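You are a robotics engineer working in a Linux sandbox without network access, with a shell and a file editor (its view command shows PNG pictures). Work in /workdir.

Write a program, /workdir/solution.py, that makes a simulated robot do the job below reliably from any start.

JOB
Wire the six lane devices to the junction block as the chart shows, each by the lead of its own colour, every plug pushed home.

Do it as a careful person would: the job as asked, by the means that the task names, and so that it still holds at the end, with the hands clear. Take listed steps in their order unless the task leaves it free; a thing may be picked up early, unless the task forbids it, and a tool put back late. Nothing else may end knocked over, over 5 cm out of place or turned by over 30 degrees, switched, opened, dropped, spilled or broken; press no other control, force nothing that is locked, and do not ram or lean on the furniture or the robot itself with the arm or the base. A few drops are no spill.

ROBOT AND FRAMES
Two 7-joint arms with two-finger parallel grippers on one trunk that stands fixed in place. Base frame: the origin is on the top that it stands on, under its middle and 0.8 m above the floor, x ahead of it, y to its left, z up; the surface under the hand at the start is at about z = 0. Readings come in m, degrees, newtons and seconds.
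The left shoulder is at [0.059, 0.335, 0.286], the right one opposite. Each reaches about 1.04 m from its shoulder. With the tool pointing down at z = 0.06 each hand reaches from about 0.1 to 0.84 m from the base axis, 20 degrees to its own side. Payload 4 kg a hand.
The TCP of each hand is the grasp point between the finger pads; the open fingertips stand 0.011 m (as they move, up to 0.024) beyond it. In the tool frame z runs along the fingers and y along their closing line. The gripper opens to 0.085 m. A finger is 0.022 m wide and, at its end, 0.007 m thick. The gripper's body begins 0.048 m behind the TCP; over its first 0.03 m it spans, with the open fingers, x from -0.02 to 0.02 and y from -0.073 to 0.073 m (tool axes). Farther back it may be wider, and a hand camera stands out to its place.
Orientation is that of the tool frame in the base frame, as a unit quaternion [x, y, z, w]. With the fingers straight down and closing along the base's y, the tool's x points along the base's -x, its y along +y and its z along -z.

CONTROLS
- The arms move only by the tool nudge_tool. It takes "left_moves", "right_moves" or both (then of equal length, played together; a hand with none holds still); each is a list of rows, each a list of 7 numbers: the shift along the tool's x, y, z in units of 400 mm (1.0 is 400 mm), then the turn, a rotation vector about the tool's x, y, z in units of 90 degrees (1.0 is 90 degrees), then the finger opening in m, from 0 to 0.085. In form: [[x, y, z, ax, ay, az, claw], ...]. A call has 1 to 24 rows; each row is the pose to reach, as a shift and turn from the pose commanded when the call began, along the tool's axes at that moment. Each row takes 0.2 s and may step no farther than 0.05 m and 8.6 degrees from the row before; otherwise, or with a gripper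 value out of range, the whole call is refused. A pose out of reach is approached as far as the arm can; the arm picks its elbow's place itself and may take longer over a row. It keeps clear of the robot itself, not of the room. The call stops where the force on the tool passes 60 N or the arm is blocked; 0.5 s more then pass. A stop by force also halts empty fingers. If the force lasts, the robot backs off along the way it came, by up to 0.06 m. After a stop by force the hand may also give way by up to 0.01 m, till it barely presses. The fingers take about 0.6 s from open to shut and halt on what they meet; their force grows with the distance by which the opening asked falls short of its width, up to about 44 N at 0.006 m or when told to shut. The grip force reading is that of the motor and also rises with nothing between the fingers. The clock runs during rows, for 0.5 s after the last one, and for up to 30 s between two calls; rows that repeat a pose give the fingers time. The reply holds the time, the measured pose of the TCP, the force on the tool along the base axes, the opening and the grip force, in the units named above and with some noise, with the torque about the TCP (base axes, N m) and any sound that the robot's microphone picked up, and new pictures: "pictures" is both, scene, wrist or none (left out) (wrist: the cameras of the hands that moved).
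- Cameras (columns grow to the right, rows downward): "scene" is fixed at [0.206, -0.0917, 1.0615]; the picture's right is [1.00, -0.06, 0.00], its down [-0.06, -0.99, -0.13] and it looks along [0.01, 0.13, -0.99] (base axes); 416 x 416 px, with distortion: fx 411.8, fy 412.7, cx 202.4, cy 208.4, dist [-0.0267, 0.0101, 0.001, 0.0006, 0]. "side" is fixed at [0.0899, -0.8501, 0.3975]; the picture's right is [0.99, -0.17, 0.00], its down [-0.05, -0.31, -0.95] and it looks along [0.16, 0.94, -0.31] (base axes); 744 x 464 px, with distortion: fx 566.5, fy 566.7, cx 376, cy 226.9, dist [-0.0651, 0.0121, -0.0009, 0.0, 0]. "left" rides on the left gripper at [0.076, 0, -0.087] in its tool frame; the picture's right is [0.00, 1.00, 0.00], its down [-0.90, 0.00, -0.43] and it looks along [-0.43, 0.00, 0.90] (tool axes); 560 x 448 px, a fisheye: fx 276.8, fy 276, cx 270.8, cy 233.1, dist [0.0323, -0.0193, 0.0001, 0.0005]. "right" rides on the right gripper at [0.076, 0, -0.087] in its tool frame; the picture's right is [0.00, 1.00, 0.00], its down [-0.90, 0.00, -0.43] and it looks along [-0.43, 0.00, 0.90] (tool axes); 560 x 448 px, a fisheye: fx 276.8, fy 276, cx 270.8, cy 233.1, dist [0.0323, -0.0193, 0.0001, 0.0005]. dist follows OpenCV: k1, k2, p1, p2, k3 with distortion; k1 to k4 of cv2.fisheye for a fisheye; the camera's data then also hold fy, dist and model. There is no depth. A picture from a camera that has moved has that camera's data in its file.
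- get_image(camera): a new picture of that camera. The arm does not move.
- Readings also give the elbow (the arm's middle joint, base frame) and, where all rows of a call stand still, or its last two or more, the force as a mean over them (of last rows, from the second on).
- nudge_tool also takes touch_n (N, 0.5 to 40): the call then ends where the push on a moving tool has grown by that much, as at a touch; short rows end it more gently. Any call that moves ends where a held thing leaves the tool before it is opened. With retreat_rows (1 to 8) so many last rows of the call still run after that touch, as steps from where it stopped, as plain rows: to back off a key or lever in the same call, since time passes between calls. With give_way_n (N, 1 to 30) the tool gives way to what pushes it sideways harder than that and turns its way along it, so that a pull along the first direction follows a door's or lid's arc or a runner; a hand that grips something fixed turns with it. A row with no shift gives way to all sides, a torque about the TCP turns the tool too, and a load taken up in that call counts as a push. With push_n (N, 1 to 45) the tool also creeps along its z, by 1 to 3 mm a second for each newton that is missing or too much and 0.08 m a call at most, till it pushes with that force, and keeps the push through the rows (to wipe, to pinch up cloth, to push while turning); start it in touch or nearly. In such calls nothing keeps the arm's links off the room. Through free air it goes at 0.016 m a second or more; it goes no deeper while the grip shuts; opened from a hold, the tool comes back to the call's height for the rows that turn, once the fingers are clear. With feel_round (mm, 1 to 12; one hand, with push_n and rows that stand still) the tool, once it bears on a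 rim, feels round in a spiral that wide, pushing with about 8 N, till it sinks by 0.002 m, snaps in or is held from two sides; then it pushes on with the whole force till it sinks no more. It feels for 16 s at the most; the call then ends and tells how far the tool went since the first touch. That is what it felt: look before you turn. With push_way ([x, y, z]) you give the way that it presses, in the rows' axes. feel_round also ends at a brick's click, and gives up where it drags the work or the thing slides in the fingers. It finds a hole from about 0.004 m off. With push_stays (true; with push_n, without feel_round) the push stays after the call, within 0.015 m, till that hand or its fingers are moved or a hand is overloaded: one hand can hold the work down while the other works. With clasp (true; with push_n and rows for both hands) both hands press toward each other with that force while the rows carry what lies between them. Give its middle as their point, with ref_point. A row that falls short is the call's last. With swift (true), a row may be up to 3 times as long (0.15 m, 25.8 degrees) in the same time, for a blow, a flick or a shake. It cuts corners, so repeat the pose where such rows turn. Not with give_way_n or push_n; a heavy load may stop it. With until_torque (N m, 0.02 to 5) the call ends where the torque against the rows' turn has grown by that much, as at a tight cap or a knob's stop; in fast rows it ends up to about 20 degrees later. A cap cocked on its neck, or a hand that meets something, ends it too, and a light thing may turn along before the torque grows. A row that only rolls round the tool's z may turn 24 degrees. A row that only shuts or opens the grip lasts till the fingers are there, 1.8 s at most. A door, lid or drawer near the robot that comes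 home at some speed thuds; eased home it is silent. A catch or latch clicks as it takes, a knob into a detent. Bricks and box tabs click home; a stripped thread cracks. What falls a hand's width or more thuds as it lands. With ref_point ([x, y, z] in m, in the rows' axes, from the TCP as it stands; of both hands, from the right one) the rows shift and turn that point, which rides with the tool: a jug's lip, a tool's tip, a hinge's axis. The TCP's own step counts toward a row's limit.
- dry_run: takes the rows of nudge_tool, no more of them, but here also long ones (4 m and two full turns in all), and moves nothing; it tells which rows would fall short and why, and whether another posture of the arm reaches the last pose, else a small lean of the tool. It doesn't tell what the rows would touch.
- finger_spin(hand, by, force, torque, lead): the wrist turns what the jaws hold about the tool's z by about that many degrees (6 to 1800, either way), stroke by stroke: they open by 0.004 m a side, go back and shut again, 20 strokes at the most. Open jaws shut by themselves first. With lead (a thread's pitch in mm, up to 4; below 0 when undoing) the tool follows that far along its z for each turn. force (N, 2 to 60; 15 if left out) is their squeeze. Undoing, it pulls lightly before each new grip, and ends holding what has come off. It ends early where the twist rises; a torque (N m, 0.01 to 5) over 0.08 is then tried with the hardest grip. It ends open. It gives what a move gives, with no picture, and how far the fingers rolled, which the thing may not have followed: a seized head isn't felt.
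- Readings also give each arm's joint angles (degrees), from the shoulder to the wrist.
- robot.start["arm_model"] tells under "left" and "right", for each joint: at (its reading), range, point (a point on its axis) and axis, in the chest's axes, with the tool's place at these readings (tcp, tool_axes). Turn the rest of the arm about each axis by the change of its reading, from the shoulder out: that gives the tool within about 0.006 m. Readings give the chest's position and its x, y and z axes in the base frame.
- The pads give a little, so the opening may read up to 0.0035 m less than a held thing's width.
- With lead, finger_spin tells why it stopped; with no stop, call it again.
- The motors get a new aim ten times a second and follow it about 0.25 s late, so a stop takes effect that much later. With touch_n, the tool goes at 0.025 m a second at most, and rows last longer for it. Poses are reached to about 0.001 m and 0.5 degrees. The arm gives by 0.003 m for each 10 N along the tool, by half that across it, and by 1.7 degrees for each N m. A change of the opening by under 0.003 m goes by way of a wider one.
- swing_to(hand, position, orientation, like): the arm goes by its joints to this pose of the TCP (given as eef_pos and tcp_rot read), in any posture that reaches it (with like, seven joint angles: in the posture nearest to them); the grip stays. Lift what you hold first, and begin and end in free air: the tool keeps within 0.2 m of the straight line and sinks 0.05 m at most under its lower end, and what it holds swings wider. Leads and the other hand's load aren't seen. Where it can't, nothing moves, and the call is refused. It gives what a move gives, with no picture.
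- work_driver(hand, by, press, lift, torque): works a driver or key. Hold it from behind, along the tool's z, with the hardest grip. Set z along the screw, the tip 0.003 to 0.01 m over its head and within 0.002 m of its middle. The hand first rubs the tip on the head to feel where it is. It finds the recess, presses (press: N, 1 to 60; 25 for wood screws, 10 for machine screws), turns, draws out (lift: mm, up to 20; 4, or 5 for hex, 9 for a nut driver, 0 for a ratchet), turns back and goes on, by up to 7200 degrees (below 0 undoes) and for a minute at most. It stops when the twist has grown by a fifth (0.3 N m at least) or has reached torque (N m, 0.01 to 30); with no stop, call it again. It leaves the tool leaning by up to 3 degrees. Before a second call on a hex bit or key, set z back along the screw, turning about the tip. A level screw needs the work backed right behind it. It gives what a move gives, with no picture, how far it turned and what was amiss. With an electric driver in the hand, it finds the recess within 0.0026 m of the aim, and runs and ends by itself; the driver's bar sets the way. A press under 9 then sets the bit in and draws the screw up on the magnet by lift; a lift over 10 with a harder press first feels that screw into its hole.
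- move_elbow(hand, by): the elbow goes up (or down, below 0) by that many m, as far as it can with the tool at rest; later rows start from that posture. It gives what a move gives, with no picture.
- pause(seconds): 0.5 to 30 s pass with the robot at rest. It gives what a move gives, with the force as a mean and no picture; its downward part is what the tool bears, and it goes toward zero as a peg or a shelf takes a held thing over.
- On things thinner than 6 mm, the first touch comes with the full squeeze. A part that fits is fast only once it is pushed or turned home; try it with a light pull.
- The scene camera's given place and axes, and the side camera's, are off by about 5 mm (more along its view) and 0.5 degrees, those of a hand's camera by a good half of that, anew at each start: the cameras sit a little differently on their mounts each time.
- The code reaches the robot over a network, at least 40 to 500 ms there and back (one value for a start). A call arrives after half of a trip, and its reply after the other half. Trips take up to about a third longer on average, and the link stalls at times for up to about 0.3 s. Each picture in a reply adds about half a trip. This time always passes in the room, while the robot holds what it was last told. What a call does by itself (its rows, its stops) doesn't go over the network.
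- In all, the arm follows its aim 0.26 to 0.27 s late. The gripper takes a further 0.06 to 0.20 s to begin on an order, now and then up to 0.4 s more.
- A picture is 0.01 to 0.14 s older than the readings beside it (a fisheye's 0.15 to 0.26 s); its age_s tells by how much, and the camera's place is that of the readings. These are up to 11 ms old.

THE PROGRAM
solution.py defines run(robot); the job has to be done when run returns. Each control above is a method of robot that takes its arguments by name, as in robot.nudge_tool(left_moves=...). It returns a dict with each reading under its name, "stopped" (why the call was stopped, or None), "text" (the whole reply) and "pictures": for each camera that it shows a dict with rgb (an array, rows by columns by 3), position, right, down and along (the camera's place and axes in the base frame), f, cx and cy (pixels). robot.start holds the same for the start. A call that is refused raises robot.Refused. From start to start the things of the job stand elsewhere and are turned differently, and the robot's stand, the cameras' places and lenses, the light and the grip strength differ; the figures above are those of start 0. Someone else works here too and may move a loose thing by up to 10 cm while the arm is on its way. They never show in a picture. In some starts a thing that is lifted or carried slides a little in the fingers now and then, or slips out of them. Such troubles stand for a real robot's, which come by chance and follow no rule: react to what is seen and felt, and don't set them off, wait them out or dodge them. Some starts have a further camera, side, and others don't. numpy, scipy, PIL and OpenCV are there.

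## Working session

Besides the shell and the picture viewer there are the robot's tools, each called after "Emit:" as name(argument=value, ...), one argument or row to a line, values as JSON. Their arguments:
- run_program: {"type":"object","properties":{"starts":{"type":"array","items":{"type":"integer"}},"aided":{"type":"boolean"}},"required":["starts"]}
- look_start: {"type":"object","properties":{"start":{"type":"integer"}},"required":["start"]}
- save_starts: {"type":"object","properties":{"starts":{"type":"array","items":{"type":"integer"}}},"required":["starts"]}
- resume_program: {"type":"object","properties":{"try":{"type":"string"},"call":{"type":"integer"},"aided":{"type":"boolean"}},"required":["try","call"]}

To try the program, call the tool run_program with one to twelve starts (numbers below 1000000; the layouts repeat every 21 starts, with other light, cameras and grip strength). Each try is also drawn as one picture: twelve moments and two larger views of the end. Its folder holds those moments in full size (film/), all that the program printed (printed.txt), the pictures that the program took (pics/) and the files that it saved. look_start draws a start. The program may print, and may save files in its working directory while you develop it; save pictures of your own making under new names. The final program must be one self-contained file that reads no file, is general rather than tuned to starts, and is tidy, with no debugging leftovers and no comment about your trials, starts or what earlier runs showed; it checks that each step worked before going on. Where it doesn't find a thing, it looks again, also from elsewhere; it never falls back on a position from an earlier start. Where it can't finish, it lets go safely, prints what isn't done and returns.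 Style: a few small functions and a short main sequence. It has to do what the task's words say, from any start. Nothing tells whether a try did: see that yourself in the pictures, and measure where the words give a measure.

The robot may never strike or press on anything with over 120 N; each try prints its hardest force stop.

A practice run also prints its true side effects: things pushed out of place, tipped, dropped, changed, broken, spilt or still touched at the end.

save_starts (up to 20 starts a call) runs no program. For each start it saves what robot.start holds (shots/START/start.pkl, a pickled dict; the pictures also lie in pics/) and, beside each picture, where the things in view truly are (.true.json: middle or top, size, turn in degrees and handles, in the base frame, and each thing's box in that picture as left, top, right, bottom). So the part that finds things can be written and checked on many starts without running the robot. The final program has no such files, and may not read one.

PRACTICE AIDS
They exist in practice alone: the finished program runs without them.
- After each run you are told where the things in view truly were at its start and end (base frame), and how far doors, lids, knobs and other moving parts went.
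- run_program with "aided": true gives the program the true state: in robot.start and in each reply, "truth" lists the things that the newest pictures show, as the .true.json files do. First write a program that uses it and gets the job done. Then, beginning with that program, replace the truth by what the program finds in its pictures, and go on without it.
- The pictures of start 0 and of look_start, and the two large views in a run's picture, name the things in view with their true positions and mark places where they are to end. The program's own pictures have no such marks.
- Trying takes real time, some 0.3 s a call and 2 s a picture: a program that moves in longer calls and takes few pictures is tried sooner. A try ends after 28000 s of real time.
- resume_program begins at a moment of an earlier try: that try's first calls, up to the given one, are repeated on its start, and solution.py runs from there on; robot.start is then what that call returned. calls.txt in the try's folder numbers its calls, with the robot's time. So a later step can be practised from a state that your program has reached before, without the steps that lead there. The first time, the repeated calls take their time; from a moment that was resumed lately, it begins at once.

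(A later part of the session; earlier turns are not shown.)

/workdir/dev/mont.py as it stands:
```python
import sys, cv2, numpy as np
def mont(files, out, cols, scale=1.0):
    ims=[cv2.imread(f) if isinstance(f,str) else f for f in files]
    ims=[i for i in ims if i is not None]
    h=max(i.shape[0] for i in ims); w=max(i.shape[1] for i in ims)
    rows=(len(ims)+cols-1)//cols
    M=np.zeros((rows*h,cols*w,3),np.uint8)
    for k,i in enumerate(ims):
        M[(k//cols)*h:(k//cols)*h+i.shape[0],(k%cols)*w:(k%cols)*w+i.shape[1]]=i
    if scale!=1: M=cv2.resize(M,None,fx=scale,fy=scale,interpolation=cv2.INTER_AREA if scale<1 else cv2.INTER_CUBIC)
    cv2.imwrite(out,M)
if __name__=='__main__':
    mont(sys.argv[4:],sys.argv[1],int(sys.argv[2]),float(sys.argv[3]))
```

View /tmp/m1.png

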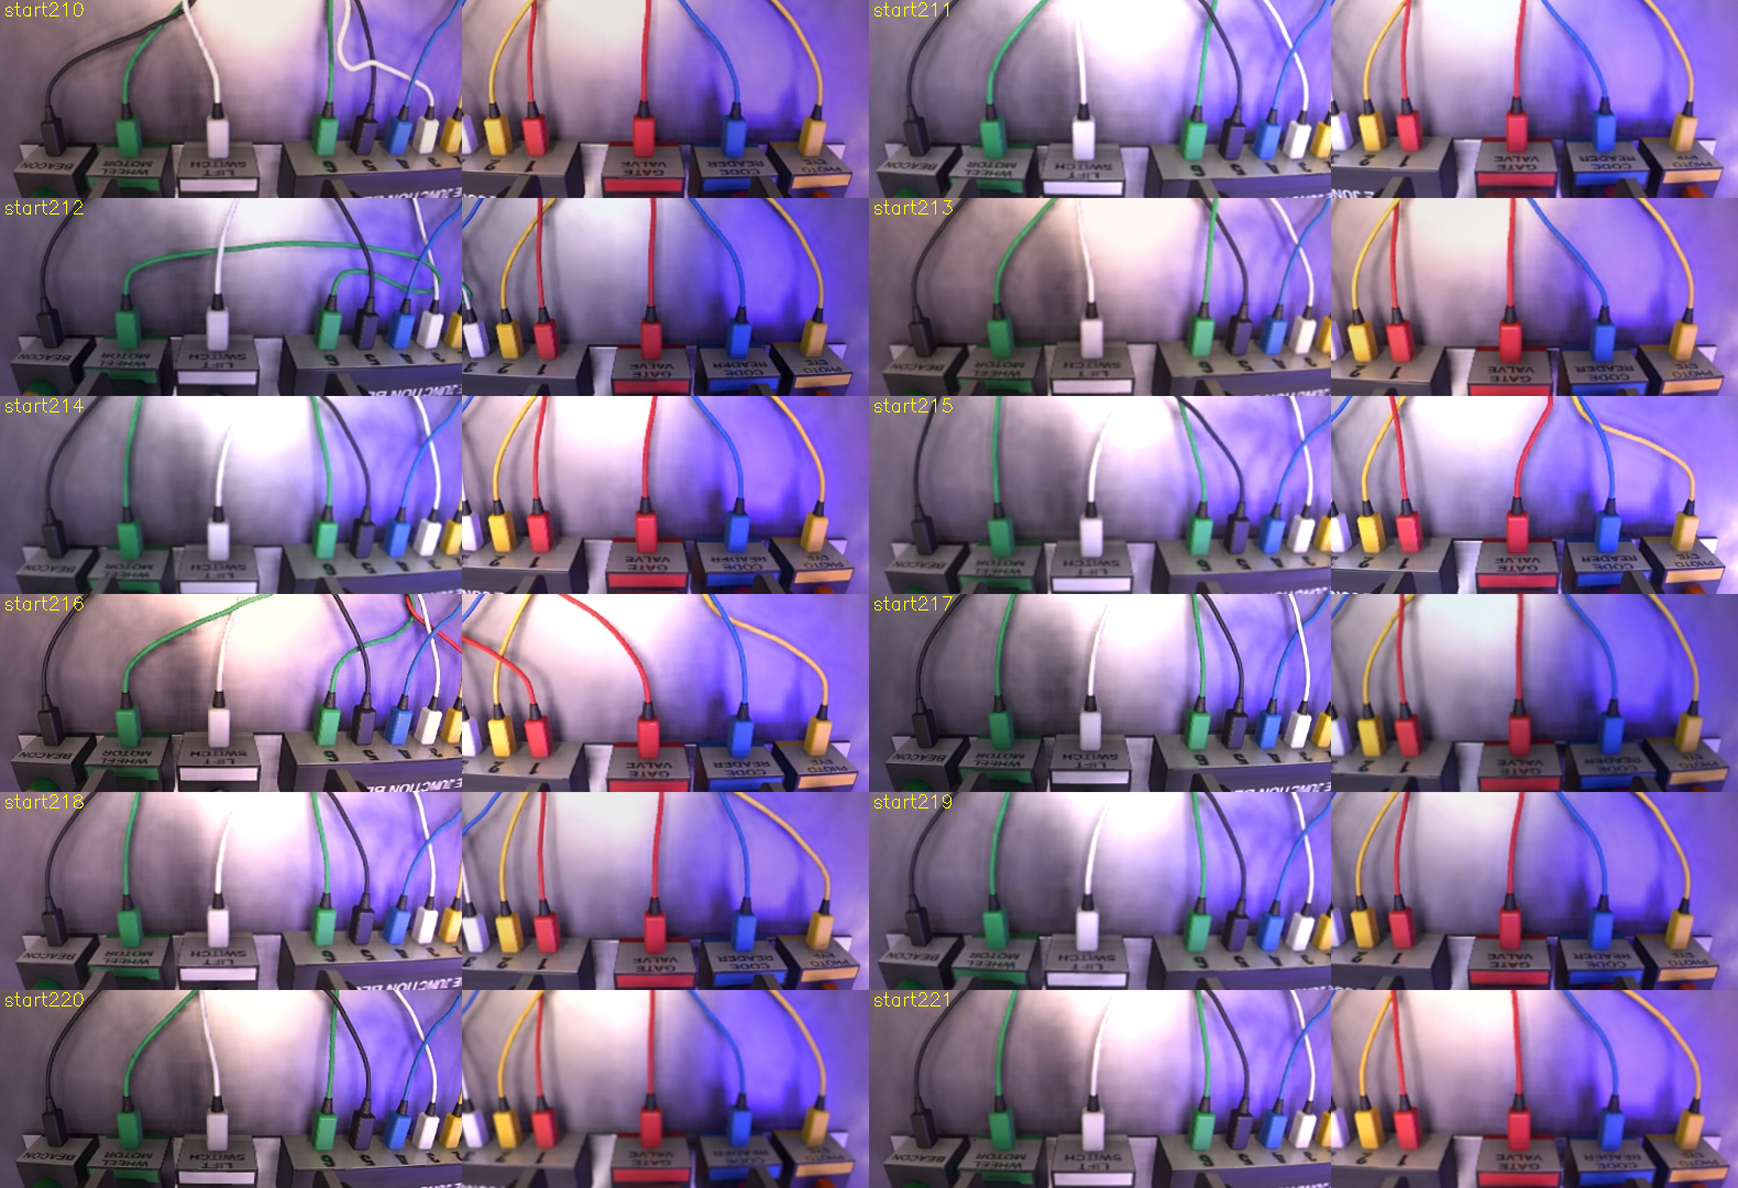

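View /workdir/runs/021_start215/film.png

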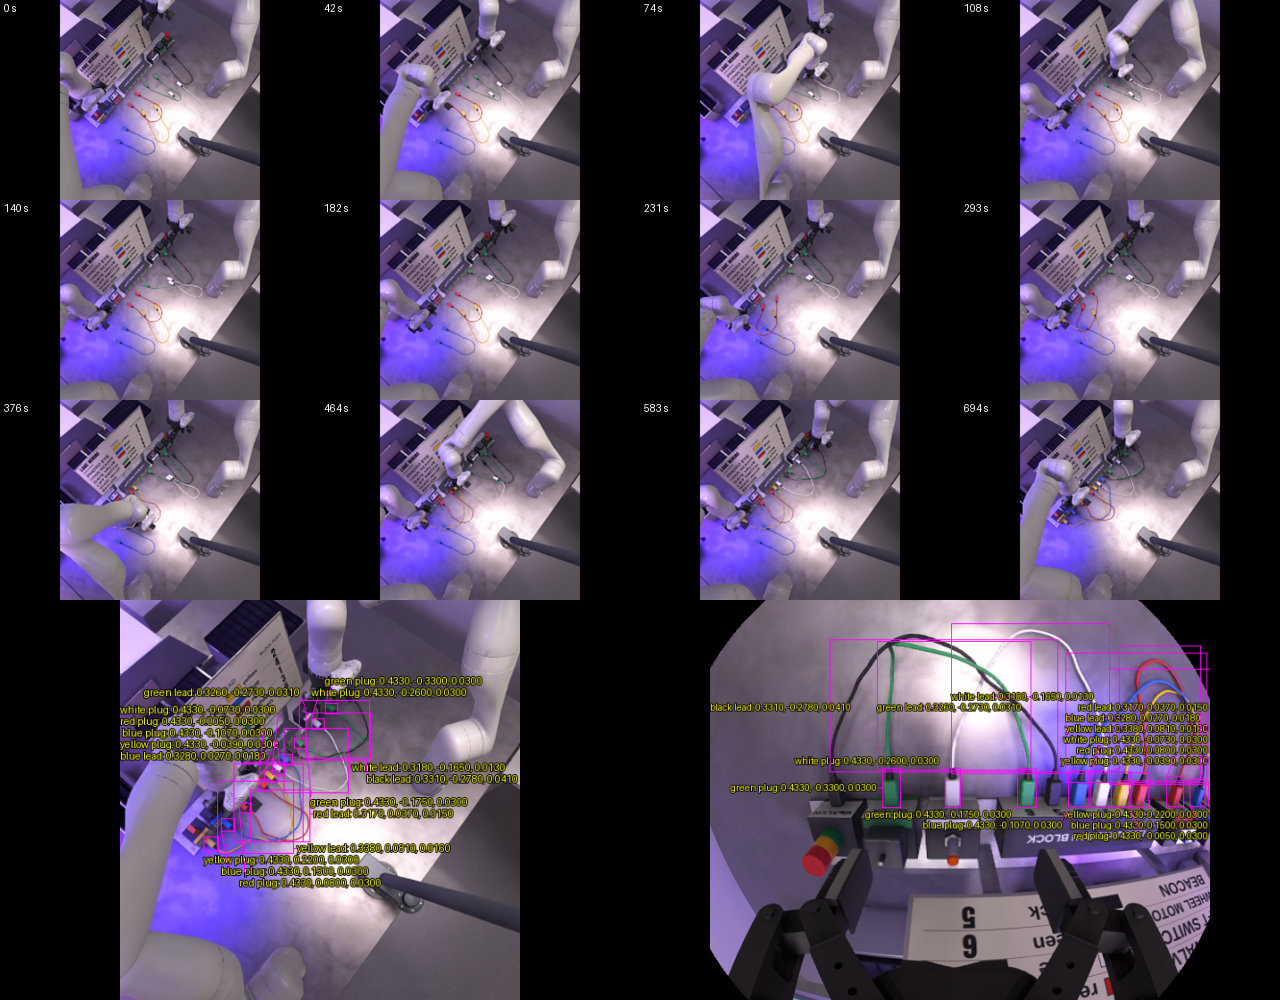

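Emit:
run_program(
  starts=[222,223,224,225,226,227,228,229,230,231,233,236],
)

```text
start 222: the program ran to its end; ended at 636 s after 279 calls; force stops 0; side effects: none; picture: runs/022_start222/film.png
truly, at the start (base frame, m): yellow lead middle [0.206, 0.104, 0.008]; yellow plug middle [0.33, 0.089, 0.008], turned -115.0 degrees; yellow plug middle [0.296, 0.016, 0.008], turned -115.0 degrees; blue lead middle [0.119, 0.145, 0.003]; blue plug middle [0.247, 0.134, 0.008], turned -113.0 degrees; blue plug middle [0.216, 0.06, 0.008], turned -113.0 degrees; red lead middle [0.213, -0.09, 0.003]; red plug middle [0.332, -0.041, 0.008], turned -86.0 degrees; red plug middle [0.337, -0.121, 0.008], turned -86.0 degrees; white lead middle [0.185, -0.242, 0.003]; white plug middle [0.307, -0.207, 0.008], turned -91.0 degrees; white plug middle [0.306, -0.287, 0.008], turned -91.0 degrees; green lead middle [0.2, -0.203, 0.004]; green plug middle [0.319, -0.162, 0.008], turned -89.0 degrees; green plug middle [0.325, -0.242, 0.008], turned -90.0 degrees; black lead middle [0.21, -0.365, 0.003]
truly, at the end (base frame, m): yellow lead middle [0.281, 0.029, 0.018]; yellow plug middle [0.383, 0.17, 0.03], turned -90.0 degrees; yellow plug middle [0.383, -0.089, 0.03], turned -91.0 degrees; blue lead middle [0.282, -0.016, 0.016]; blue plug middle [0.383, 0.1, 0.03], turned -90.0 degrees; blue plug middle [0.383, -0.157, 0.03], turned -90.0 degrees; red lead middle [0.262, -0.011, 0.014]; red plug middle [0.383, 0.03, 0.03], turned -90.0 degrees; red plug middle [0.383, -0.055, 0.03], turned -91.0 degrees; white lead middle [0.268, -0.219, 0.014]; white plug middle [0.382, -0.124, 0.03], turned -89.0 degrees; white plug middle [0.382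, -0.31, 0.03], turned -90.0 degrees; green lead middle [0.265, -0.303, 0.014]; green plug middle [0.383, -0.225, 0.03], turned -90.0 degrees; green plug middle [0.383, -0.38, 0.03], turned -90.0 degrees; black lead middle [0.279, -0.32, 0.016]
All six leads are wired as the chart shows.

start 223: the program ran to its end; ended at 622 s after 277 calls; force stops 0; side effects: none; picture: runs/022_start223/film.png
truly, at the start (base frame, m): yellow lead middle [0.253, 0.075, 0.003]; yellow plug middle [0.37, 0.128, 0.008], turned -84.0 degrees; yellow plug middle [0.379, 0.049, 0.008], turned -84.0 degrees; blue lead middle [0.205, 0.288, 0.003]; blue plug middle [0.328, 0.253, 0.008], turned -124.0 degrees; blue plug middle [0.284, 0.187, 0.008], turned -124.0 degrees; red lead middle [0.207, -0.044, 0.003]; red plug middle [0.323, 0.012, 0.008], turned -82.0 degrees; red plug middle [0.334, -0.068, 0.008], turned -82.0 degrees; white lead middle [0.152, -0.179, 0.004]; white plug middle [0.281, -0.161, 0.008], turned -99.0 degrees; white plug middle [0.264, -0.239, 0.008], turned -100.0 degrees; green lead middle [0.269, -0.161, 0.003]; green plug middle [0.39, -0.119, 0.008], turned -89.0 degrees; green plug middle [0.392, -0.199, 0.008], turned -89.0 degrees; black lead middle [0.22, -0.412, 0.003]
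truly, at the end (base frame, m): yellow lead middle [0.333, 0.08, 0.015]; yellow plug middle [0.433, 0.22, 0.03], turned -90.0 degrees; yellow plug middle [0.433, -0.039, 0.03], turned -91.0 degrees; blue lead middle [0.329, 0.028, 0.015]; blue plug middle [0.433, 0.15, 0.03], turned -90.0 degrees; blue plug middle [0.433, -0.107, 0.03], turned -90.0 degrees; red lead middle [0.312, 0.036, 0.014]; red plug middle [0.433, 0.08, 0.03], turned -90.0 degrees; red plug middle [0.433, -0.005, 0.03], turned -90.0 degrees; white lead middle [0.321, -0.183, 0.013]; white plug middle [0.433, -0.073, 0.03], turned -90.0 degrees; white plug middle [0.433, -0.26, 0.03], turned -90.0 degrees; green lead middle [0.321, -0.225, 0.015]; green plug middle [0.433, -0.175, 0.03], turned -90.0 degrees; green plug middle [0.433, -0.33, 0.03], turned -90.0 degrees; black lead middle [0.329, -0.269, 0.018]
All six leads are wired as the chart shows.

start 224: the program ran to its end; ended at 636 s after 263 calls; force stops 0; side effects: none; picture: runs/022_start224/film.png
truly, at the start (base frame, m): yellow lead middle [0.295, 0.143, 0.009]; yellow plug middle [0.396, 0.184, 0.008], turned -73.0 degrees; yellow plug middle [0.42, 0.107, 0.008], turned -73.0 degrees; blue lead middle [0.206, 0.226, 0.004]; blue plug middle [0.334, 0.234, 0.008], turned -104.0 degrees; blue plug middle [0.315, 0.157, 0.008], turned -105.0 degrees; red lead middle [0.268, 0.027, 0.003]; red plug middle [0.391, 0.063, 0.008], turned -92.0 degrees; red plug middle [0.389, -0.017, 0.008], turned -92.0 degrees; white lead middle [0.315, -0.266, 0.003]; white plug middle [0.415, -0.186, 0.008], turned -68.0 degrees; white plug middle [0.444, -0.26, 0.008], turned -68.0 degrees; green lead middle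 [0.304, -0.092, 0.003]; green plug middle [0.427, -0.058, 0.008], turned -93.0 degrees; green plug middle [0.424, -0.138, 0.008], turned -93.0 degrees; black lead middle [0.244, -0.429, 0.003]
truly, at the end (base frame, m): yellow lead middle [0.383, 0.149, 0.018]; yellow plug middle [0.483, 0.27, 0.03], turned -90.0 degrees; yellow plug middle [0.483, 0.011, 0.03], turned -90.0 degrees; blue lead middle [0.378, 0.071, 0.018]; blue plug middle [0.483, 0.2, 0.03], turned -90.0 degrees; blue plug middle [0.483, -0.057, 0.03], turned -91.0 degrees; red lead middle [0.362, 0.089, 0.013]; red plug middle [0.483, 0.13, 0.03], turned -90.0 degrees; red plug middle [0.483, 0.045, 0.03], turned -90.0 degrees; white lead middle [0.368, -0.116, 0.014]; white plug middle [0.483, -0.023, 0.03], turned -91.0 degrees; white plug middle [0.483, -0.21, 0.03], turned -90.0 degrees; green lead middle [0.365, -0.2, 0.013]; green plug middle [0.483, -0.125, 0.03], turned -90.0 degrees; green plug middle [0.483, -0.28, 0.03], turned -91.0 degrees; black lead middle [0.379, -0.221, 0.018]
All six leads are wired as the chart shows.

start 225: the program ran to its end; ended at 671 s after 269 calls; force stops 0; side effects: none; picture: runs/022_start225/film.png
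truly, at the start (base frame, m): yellow lead middle [0.214, 0.165, 0.004]; yellow plug middle [0.342, 0.158, 0.008], turned -112.0 degrees; yellow plug middle [0.313, 0.083, 0.008], turned -110.0 degrees; blue lead middle [0.253, 0.398, 0.003]; blue plug middle [0.373, 0.352, 0.008], turned -129.0 degrees; blue plug middle [0.323, 0.29, 0.008], turned -129.0 degrees; red lead middle [0.294, 0.084, 0.003]; red plug middle [0.42, 0.105, 0.008], turned -98.0 degrees; red plug middle [0.409, 0.026, 0.008], turned -98.0 degrees; white lead middle [0.315, -0.191, 0.003]; white plug middle [0.433, -0.14, 0.008], turned -85.0 degrees; white plug middle [0.441, -0.22, 0.008], turned -85.0 degrees; green lead middle [0.267, -0.062, 0.003]; green plug middle [0.39, -0.024, 0.008], turned -91.0 degrees; green plug middle [0.388, -0.104, 0.008], turned -91.0 degrees; black lead middle [0.229, -0.338, 0.003]
truly, at the end (base frame, m): yellow lead middle [0.381, 0.179, 0.015]; yellow plug middle [0.483, 0.319, 0.03], turned -89.0 degrees; yellow plug middle [0.483, 0.061, 0.03], turned -91.0 degrees; blue lead middle [0.381, 0.135, 0.018]; blue plug middle [0.483, 0.25, 0.03], turned -90.0 degrees; blue plug middle [0.483, -0.007, 0.03], turned -90.0 degrees; red lead middle [0.363, 0.132, 0.012]; red plug middle [0.483, 0.18, 0.03], turned -90.0 degrees; red plug middle [0.483, 0.095, 0.03], turned -90.0 degrees; white lead middle [0.372, -0.088, 0.015]; white plug middle [0.483, 0.027, 0.03], turned -89.0 degrees; white plug middle [0.483, -0.16, 0.03], turned -89.0 degrees; green lead middle [0.369, -0.133, 0.014]; green plug middle [0.483, -0.075, 0.03], turned -90.0 degrees; green plug middle [0.483, -0.23, 0.03], turned -91.0 degrees; black lead middle [0.378, -0.171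, 0.018]
All six leads are wired as the chart shows.

start 226: the program ran to its end; ended at 629 s after 263 calls; force stops 0; side effects: none; picture: runs/022_start226/film.png
truly, at the start (base frame, m): yellow lead middle [0.229, 0.061, 0.004]; yellow plug middle [0.346, 0.119, 0.008], turned -85.0 degrees; yellow plug middle [0.353, 0.038, 0.008], turned -81.0 degrees; blue lead middle [0.228, 0.316, 0.003]; blue plug middle [0.356, 0.323, 0.008], turned -105.0 degrees; blue plug middle [0.335, 0.246, 0.008], turned -105.0 degrees; red lead middle [0.313, 0.006, 0.004]; red plug middle [0.423, 0.057, 0.008], turned -88.0 degrees; red plug middle [0.445, -0.021, 0.008], turned -89.0 degrees; white lead middle [0.32, -0.259, 0.003]; white plug middle [0.428, -0.195, 0.008], turned -79.0 degrees; white plug middle [0.451, -0.272, 0.008], turned -78.0 degrees; green lead middle [0.325, -0.016, 0.003]; green plug middle [0.453, 0.015, 0.008], turned -94.0 degrees; green plug middle [0.44, -0.064, 0.008], turned -94.0 degrees; black lead middle [0.314, -0.317, 0.005]
truly, at the end (base frame, m): yellow lead middle [0.386, 0.127, 0.016]; yellow plug middle [0.482, 0.269, 0.03], turned -87.0 degrees; yellow plug middle [0.483, 0.011, 0.03], turned -92.0 degrees; blue lead middle [0.379, 0.077, 0.016]; blue plug middle [0.483, 0.2, 0.03], turned -90.0 degrees; blue plug middle [0.483, -0.057, 0.03], turned -90.0 degrees; red lead middle [0.408, 0.017, 0.016]; red plug middle [0.483, 0.13, 0.03], turned -89.0 degrees; red plug middle [0.483, 0.044, 0.03], turned -89.0 degrees; white lead middle [0.369, -0.115, 0.012]; white plug middle [0.482, -0.022, 0.03], turned -92.0 degrees; white plug middle [0.483, -0.21, 0.03], turned -90.0 degrees; green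 lead middle [0.414, -0.156, 0.02]; green plug middle [0.482, -0.126, 0.03], turned -87.0 degrees; green plug middle [0.483, -0.28, 0.03], turned -91.0 degrees; black lead middle [0.379, -0.222, 0.015]
All six leads are wired as the chart shows.

start 227: the program ran to its end; ended at 723 s after 299 calls; force stops 0; side effects: none; picture: runs/022_start227/film.png
truly, at the start (base frame, m): yellow lead middle [0.239, 0.089, 0.003]; yellow plug middle [0.355, 0.144, 0.008], turned -83.0 degrees; yellow plug middle [0.365, 0.064, 0.008], turned -83.0 degrees; blue lead middle [0.22, 0.21, 0.003]; blue plug middle [0.32, 0.291, 0.008], turned -69.0 degrees; blue plug middle [0.349, 0.216, 0.008], turned -69.0 degrees; red lead middle [0.276, -0.035, 0.003]; red plug middle [0.397, 0.01, 0.008], turned -87.0 degrees; red plug middle [0.399, -0.07, 0.008], turned -87.0 degrees; white lead middle [0.268, -0.257, 0.003]; white plug middle [0.393, -0.231, 0.008], turned -96.0 degrees; white plug middle [0.385, -0.311, 0.008], turned -96.0 degrees; green lead middle [0.211, -0.098, 0.004]; green plug middle [0.332, -0.053, 0.008], turned -88.0 degrees; green plug middle [0.333, -0.133, 0.008], turned -89.0 degrees; black lead middle [0.208, -0.301, 0.004]
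truly, at the end (base frame, m): yellow lead middle [0.329, 0.087, 0.015]; yellow plug middle [0.433, 0.22, 0.03], turned -90.0 degrees; yellow plug middle [0.433, -0.039, 0.03], turned -91.0 degrees; blue lead middle [0.328, 0.022, 0.017]; blue plug middle [0.433, 0.15, 0.03], turned -90.0 degrees; blue plug middle [0.433, -0.107, 0.03], turned -90.0 degrees; red lead middle [0.312, 0.037, 0.013]; red plug middle [0.433, 0.08, 0.03], turned -90.0 degrees; red plug middle [0.433, -0.005, 0.03], turned -90.0 degrees; white lead middle [0.322, -0.183, 0.012]; white plug middle [0.433, -0.073, 0.03], turned -91.0 degrees; white plug middle [0.433, -0.26, 0.03], turned -90.0 degrees; green lead middle [0.32, -0.229, 0.02]; green plug middle [0.433, -0.175, 0.03], turned 102.0 degrees; green plug middle [0.433, -0.33, 0.03], turned -90.0 degrees; black lead middle [0.329, -0.273, 0.015]
All six leads are wired as the chart shows.

start 228: the program ran to its end; ended at 569 s after 267 calls; force stops 0; side effects: none; picture: runs/022_start228/film.png
truly, at the start (base frame, m): yellow lead middle [0.22, 0.066, 0.005]; yellow plug middle [0.331, 0.13, 0.008], turned -77.0 degrees; yellow plug middle [0.349, 0.052, 0.008], turned -79.0 degrees; blue lead middle [0.234, 0.302, 0.003]; blue plug middle [0.362, 0.295, 0.008], turned -111.0 degrees; blue plug middle [0.333, 0.221, 0.008], turned -111.0 degrees; red lead middle [0.244, 0.004, 0.003]; red plug middle [0.372, 0.003, 0.008], turned -109.0 degrees; red plug middle [0.347, -0.073, 0.008], turned -108.0 degrees; white lead middle [0.24, -0.265, 0.003]; white plug middle [0.366, -0.241, 0.008], turned -97.0 degrees; white plug middle [0.356, -0.321, 0.008], turned -97.0 degrees; green lead middle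 [0.258, -0.175, 0.003]; green plug middle [0.375, -0.123, 0.008], turned -84.0 degrees; green plug middle [0.384, -0.202, 0.008], turned -84.0 degrees; black lead middle [0.235, -0.4, 0.003]
truly, at the end (base frame, m): yellow lead middle [0.329, 0.088, 0.017]; yellow plug middle [0.433, 0.22, 0.03], turned -89.0 degrees; yellow plug middle [0.433, -0.039, 0.03], turned -90.0 degrees; blue lead middle [0.328, 0.021, 0.018]; blue plug middle [0.433, 0.15, 0.03], turned -90.0 degrees; blue plug middle [0.433, -0.107, 0.03], turned -90.0 degrees; red lead middle [0.312, 0.038, 0.012]; red plug middle [0.433, 0.08, 0.03], turned -91.0 degrees; red plug middle [0.433, -0.005, 0.03], turned -90.0 degrees; white lead middle [0.323, -0.188, 0.015]; white plug middle [0.433, -0.073, 0.03], turned -91.0 degrees; white plug middle [0.433, -0.26, 0.03], turned -90.0 degrees; green lead middle [0.319, -0.233, 0.013]; green plug middle [0.433, -0.175, 0.03], turned -90.0 degrees; green plug middle [0.432, -0.33, 0.03], turned -91.0 degrees; black lead middle [0.328, -0.271, 0.02]
All six leads are wired as the chart shows.

start 229: the program ran to its end; ended at 568 s after 268 calls; force stops 0; side effects: none; picture: runs/022_start229/film.png
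truly, at the start (base frame, m): yellow lead middle [0.152, 0.072, 0.004]; yellow plug middle [0.271, 0.139, 0.008], turned -74.0 degrees; yellow plug middle [0.27, 0.063, 0.008], turned -71.0 degrees; blue lead middle [0.195, 0.193, 0.003]; blue plug middle [0.296, 0.271, 0.008], turned -70.0 degrees; blue plug middle [0.324, 0.196, 0.008], turned -69.0 degrees; red lead middle [0.223, 0.044, 0.003]; red plug middle [0.328, 0.11, 0.008], turned -79.0 degrees; red plug middle [0.356, 0.033, 0.008], turned -79.0 degrees; white lead middle [0.111, -0.075, 0.003]; white plug middle [0.238, -0.063, 0.008], turned -103.0 degrees; white plug middle [0.221, -0.141, 0.008], turned -103.0 degrees; green lead middle [0.229, -0.082, 0.003]; green plug middle [0.337, -0.013, 0.008], turned -75.0 degrees; green plug middle [0.358, -0.091, 0.008], turned -75.0 degrees; black lead middle [0.187, -0.237, 0.003]
truly, at the end (base frame, m): yellow lead middle [0.281, 0.183, 0.015]; yellow plug middle [0.383, 0.32, 0.03], turned -89.0 degrees; yellow plug middle [0.383, 0.061, 0.03], turned -91.0 degrees; blue lead middle [0.282, 0.138, 0.015]; blue plug middle [0.382, 0.25, 0.029], turned -90.0 degrees; blue plug middle [0.383, -0.007, 0.029], turned -91.0 degrees; red lead middle [0.275, 0.166, 0.013]; red plug middle [0.383, 0.18, 0.03], turned -90.0 degrees; red plug middle [0.383, 0.095, 0.03], turned -91.0 degrees; white lead middle [0.27, -0.082, 0.014]; white plug middle [0.383, 0.027, 0.03], turned -90.0 degrees; white plug middle [0.383, -0.16, 0.03], turned -90.0 degrees; green lead middle [0.269, -0.131, 0.017]; green plug middle [0.383, -0.075, 0.03], turned -90.0 degrees; green plug middle [0.383, -0.23, 0.03], turned -90.0 degrees; black lead middle [0.279, -0.171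, 0.016]
All six leads are wired as the chart shows.

start 230: the program ran to its end; ended at 738 s after 292 calls; force stops 0; side effects: none; picture: runs/022_start230/film.png
truly, at the start (base frame, m): yellow lead middle [0.279, 0.129, 0.003]; yellow plug middle [0.407, 0.146, 0.008], turned -100.0 degrees; yellow plug middle [0.392, 0.067, 0.008], turned -100.0 degrees; blue lead middle [0.281, 0.289, 0.003]; blue plug middle [0.407, 0.318, 0.008], turned -95.0 degrees; blue plug middle [0.4, 0.238, 0.008], turned -95.0 degrees; red lead middle [0.233, -0.052, 0.003]; red plug middle [0.34, 0.02, 0.008], turned -74.0 degrees; red plug middle [0.362, -0.057, 0.008], turned -74.0 degrees; white lead middle [0.173, -0.228, 0.003]; white plug middle [0.289, -0.175, 0.008], turned -82.0 degrees; white plug middle [0.299, -0.255, 0.008], turned -84.0 degrees; green lead middle [0.258, -0.148, 0.004]; green plug middle [0.377, -0.096, 0.008], turned -89.0 degrees; green plug middle [0.379, -0.176, 0.008], turned -89.0 degrees; black lead middle [0.202, -0.337, 0.003]
truly, at the end (base frame, m): yellow lead middle [0.334, 0.075, 0.016]; yellow plug middle [0.433, 0.22, 0.029], turned -90.0 degrees; yellow plug middle [0.433, -0.039, 0.03], turned -90.0 degrees; blue lead middle [0.329, 0.028, 0.016]; blue plug middle [0.433, 0.15, 0.029], turned -90.0 degrees; blue plug middle [0.433, -0.107, 0.03], turned -90.0 degrees; red lead middle [0.312, 0.04, 0.011]; red plug middle [0.433, 0.08, 0.03], turned -90.0 degrees; red plug middle [0.432, -0.005, 0.03], turned -92.0 degrees; white lead middle [0.318, -0.169, 0.012]; white plug middle [0.433, -0.073, 0.03], turned -90.0 degrees; white plug middle [0.432, -0.26, 0.03], turned -90.0 degrees;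 green lead middle [0.316, -0.259, 0.012]; green plug middle [0.432, -0.175, 0.029], turned -90.0 degrees; green plug middle [0.432, -0.33, 0.029], turned -90.0 degrees; black lead middle [0.328, -0.27, 0.015]
All six leads are wired as the chart shows.

start 231: the program ran to its end; ended at 860 s after 320 calls; force stops 0; side effects: none; picture: runs/022_start231/film.png
truly, at the start (base frame, m): yellow lead middle [0.143, 0.175, 0.003]; yellow plug middle [0.271, 0.19, 0.008], turned -101.0 degrees; yellow plug middle [0.255, 0.112, 0.008], turned -101.0 degrees; blue lead middle [0.227, 0.327, 0.003]; blue plug middle [0.355, 0.316, 0.008], turned -113.0 degrees; blue plug middle [0.323, 0.242, 0.008], turned -113.0 degrees; red lead middle [0.223, 0.1, 0.004]; red plug middle [0.35, 0.078, 0.008], turned -118.0 degrees; red plug middle [0.312, 0.008, 0.008], turned -118.0 degrees; white lead middle [0.143, -0.22, 0.004]; white plug middle [0.276, -0.192, 0.008], turned -97.0 degrees; white plug middle [0.251, -0.285, 0.008], turned -96.0 degrees; green lead middle [0.166, -0.119, 0.003]; green plug middle [0.275, -0.052, 0.008], turned -76.0 degrees; green plug middle [0.295, -0.13, 0.008], turned -75.0 degrees; black lead middle [0.224, -0.294, 0.003]
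truly, at the end (base frame, m): yellow lead middle [0.279, 0.139, 0.014]; yellow plug middle [0.383, 0.27, 0.03], turned -90.0 degrees; yellow plug middle [0.383, 0.011, 0.03], turned -90.0 degrees; blue lead middle [0.277, 0.067, 0.018]; blue plug middle [0.382, 0.199, 0.03], turned -87.0 degrees; blue plug middle [0.382, -0.057, 0.031], turned -91.0 degrees; red lead middle [0.262, 0.089, 0.013]; red plug middle [0.383, 0.13, 0.03], turned -90.0 degrees; red plug middle [0.383, 0.045, 0.03], turned -90.0 degrees; white lead middle [0.297, -0.148, 0.022]; white plug middle [0.382, -0.024, 0.03], turned -87.0 degrees; white plug middle [0.382, -0.21, 0.03], turned -90.0 degrees; green lead middle [0.27, -0.189, 0.012]; green plug middle [0.382, -0.125, 0.03], turned -90.0 degrees; green plug middle [0.383, -0.28, 0.03], turned -90.0 degrees; black lead middle [0.29, -0.199, 0.014]
All six leads are wired as the chart shows.

start 233: the program ran to its end; ended at 868 s after 387 calls; force stops 0; side effects: none; picture: runs/022_start233/film.png
truly, at the start (base frame, m): yellow lead middle [0.146, 0.186, 0.005]; yellow plug middle [0.276, 0.183, 0.008], turned -108.0 degrees; yellow plug middle [0.247, 0.109, 0.008], turned -110.0 degrees; blue lead middle [0.156, 0.238, 0.003]; blue plug middle [0.262, 0.307, 0.008], turned -77.0 degrees; blue plug middle [0.286, 0.23, 0.008], turned -74.0 degrees; red lead middle [0.15, -0.018, 0.003]; red plug middle [0.278, -0.02, 0.008], turned -109.0 degrees; red plug middle [0.252, -0.096, 0.008], turned -109.0 degrees; white lead middle [0.109, -0.187, 0.003]; white plug middle [0.236, -0.167, 0.008], turned -99.0 degrees; white plug middle [0.223, -0.246, 0.008], turned -99.0 degrees; green lead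 middle [0.224, -0.134, 0.006]; green plug middle [0.335, -0.081, 0.008], turned -79.0 degrees; green plug middle [0.35, -0.16, 0.008], turned -79.0 degrees; black lead middle [0.217, -0.349, 0.003]
truly, at the end (base frame, m): yellow lead middle [0.279, 0.141, 0.013]; yellow plug middle [0.383, 0.27, 0.03], turned -90.0 degrees; yellow plug middle [0.383, 0.012, 0.03], turned -92.0 degrees; blue lead middle [0.278, 0.072, 0.02]; blue plug middle [0.383, 0.2, 0.03], turned -90.0 degrees; blue plug middle [0.383, -0.057, 0.03], turned -89.0 degrees; red lead middle [0.262, 0.088, 0.014]; red plug middle [0.383, 0.13, 0.03], turned -90.0 degrees; red plug middle [0.383, 0.045, 0.03], turned -90.0 degrees; white lead middle [0.268, -0.12, 0.012]; white plug middle [0.383, -0.024, 0.03], turned -88.0 degrees; white plug middle [0.383, -0.21, 0.03], turned -90.0 degrees; green lead middle [0.332, -0.132, 0.023]; green plug middle [0.382, -0.124, 0.029], turned -92.0 degrees; green plug middle [0.383, -0.279, 0.03], turned -91.0 degrees; black lead middle [0.284, -0.222, 0.015]
All six leads are wired as the chart shows.

start 236: the program ran to its end; ended at 857 s after 388 calls; force stops 0; side effects: none; picture: runs/022_start236/film.png
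truly, at the start (base frame, m): yellow lead middle [0.171, 0.057, 0.003]; yellow plug middle [0.299, 0.043, 0.008], turned -114.0 degrees; yellow plug middle [0.266, -0.03, 0.008], turned -114.0 degrees; blue lead middle [0.196, 0.189, 0.003]; blue plug middle [0.304, 0.258, 0.008], turned -75.0 degrees; blue plug middle [0.324, 0.181, 0.008], turned -75.0 degrees; red lead middle [0.278, 0.007, 0.007]; red plug middle [0.391, 0.058, 0.008], turned -81.0 degrees; red plug middle [0.403, -0.021, 0.008], turned -81.0 degrees; white lead middle [0.122, -0.188, 0.003]; white plug middle [0.245, -0.151, 0.008], turned -91.0 degrees; white plug middle [0.244, -0.231, 0.008], turned -91.0 degrees; green lead middle [0.272, -0.146, 0.003]; green plug middle [0.399, -0.099, 0.008], turned -99.0 degrees; green plug middle [0.387, -0.178, 0.008], turned -99.0 degrees; black lead middle [0.278, -0.302, 0.003]
truly, at the end (base frame, m): yellow lead middle [0.333, 0.082, 0.012]; yellow plug middle [0.433, 0.219, 0.03], turned -89.0 degrees; yellow plug middle [0.433, -0.039, 0.03], turned -90.0 degrees; blue lead middle [0.348, 0.046, 0.028]; blue plug middle [0.433, 0.15, 0.03], turned -90.0 degrees; blue plug middle [0.431, -0.106, 0.03], turned -94.0 degrees; red lead middle [0.324, 0.051, 0.028]; red plug middle [0.433, 0.08, 0.03], turned 90.0 degrees; red plug middle [0.433, -0.005, 0.03], turned -90.0 degrees; white lead middle [0.318, -0.164, 0.013]; white plug middle [0.432, -0.073, 0.03], turned -91.0 degrees; white plug middle [0.433, -0.26, 0.03], turned -90.0 degrees; green lead middle [0.317, -0.265, 0.015]; green plug middle [0.433, -0.175, 0.03], turned -90.0 degrees; green plug middle [0.433, -0.33, 0.03], turned -90.0 degrees; black lead middle [0.329, -0.273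, 0.019]
All six leads are wired as the chart shows.
```

```bash
cd /workdir && python3 dev/ends.py 022; cp /tmp/m1.png /tmp/e22.png; cat dev/ends.py; ls runs/022_start236/pics | tail -12; tail -45 runs/022_start236/calls.txt | tr '\n' ';'; ls runs/022_start227/pics | tail -6
```

```text
# last wrist pictures of each run (from pics/ folder), cropped to the rail
import sys,glob,os,cv2,numpy as np
sys.path.insert(0,'/workdir/dev')
from mont import mont
ims=[]
for d in sorted(glob.glob(f'/workdir/runs/{sys.argv[1]}_*'),key=lambda d:int(d.split('start')[1])):
    two=[]
    for h,sl in (('right',slice(70,490)),('left',slice(100,470))):
        f=sorted(glob.glob(f'{d}/pics/*_{h}.png'),key=lambda f:int(os.path.basename(f).split('_')[0]))[-1]
        two.append(cv2.imread(f)[110:290,sl])
    im=np.hstack(two).copy(); cv2.putText(im,d.split('_')[-1],(3,14),0,0.55,(0,255,255),1); ims.append(im)
mont(ims,'/tmp/m1.png',2,1.1)
399_left.json
399_left.png
412_left.json
412_left.png
412_right.json
412_right.png
417_left.json
417_left.png
434_left.json
434_left.png
434_right.json
434_right.png
344 767.7 s nudge_tool;345 769.0 s nudge_tool;346 770.4 s nudge_tool;347 773.3 s nudge_tool;348 775.3 s nudge_tool;349 782.9 s nudge_tool;350 783.0 s dry_run;351 785.8 s nudge_tool;352 785.9 s get_image;353 786.5 s dry_run;354 787.8 s nudge_tool;355 788.8 s nudge_tool;356 791.0 s nudge_tool;357 792.4 s nudge_tool;358 795.5 s nudge_tool;359 797.2 s nudge_tool;360 800.4 s nudge_tool;361 801.2 s nudge_tool;362 804.6 s nudge_tool;363 806.0 s nudge_tool;364 809.7 s nudge_tool;365 812.3 s nudge_tool;366 819.6 s nudge_tool;367 819.7 s dry_run;368 822.3 s nudge_tool;369 822.4 s get_image;370 823.1 s dry_run;371 824.5 s nudge_tool;372 826.7 s nudge_tool;373 827.9 s nudge_tool;374 829.3 s nudge_tool;375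 831.4 s nudge_tool;376 833.9 s nudge_tool;377 839.3 s nudge_tool;378 840.7 s nudge_tool;379 843.3 s nudge_tool;380 844.5 s nudge_tool;381 845.7 s nudge_tool;382 846.9 s nudge_tool;383 848.1 s nudge_tool;384 849.7 s nudge_tool;385 852.6 s nudge_tool;386 854.6 s nudge_tool;387 856.0 s nudge_tool;388 857.1 s nudge_tool;301_left.json
301_left.png
319_left.json
319_left.png
319_right.json
319_right.png
```

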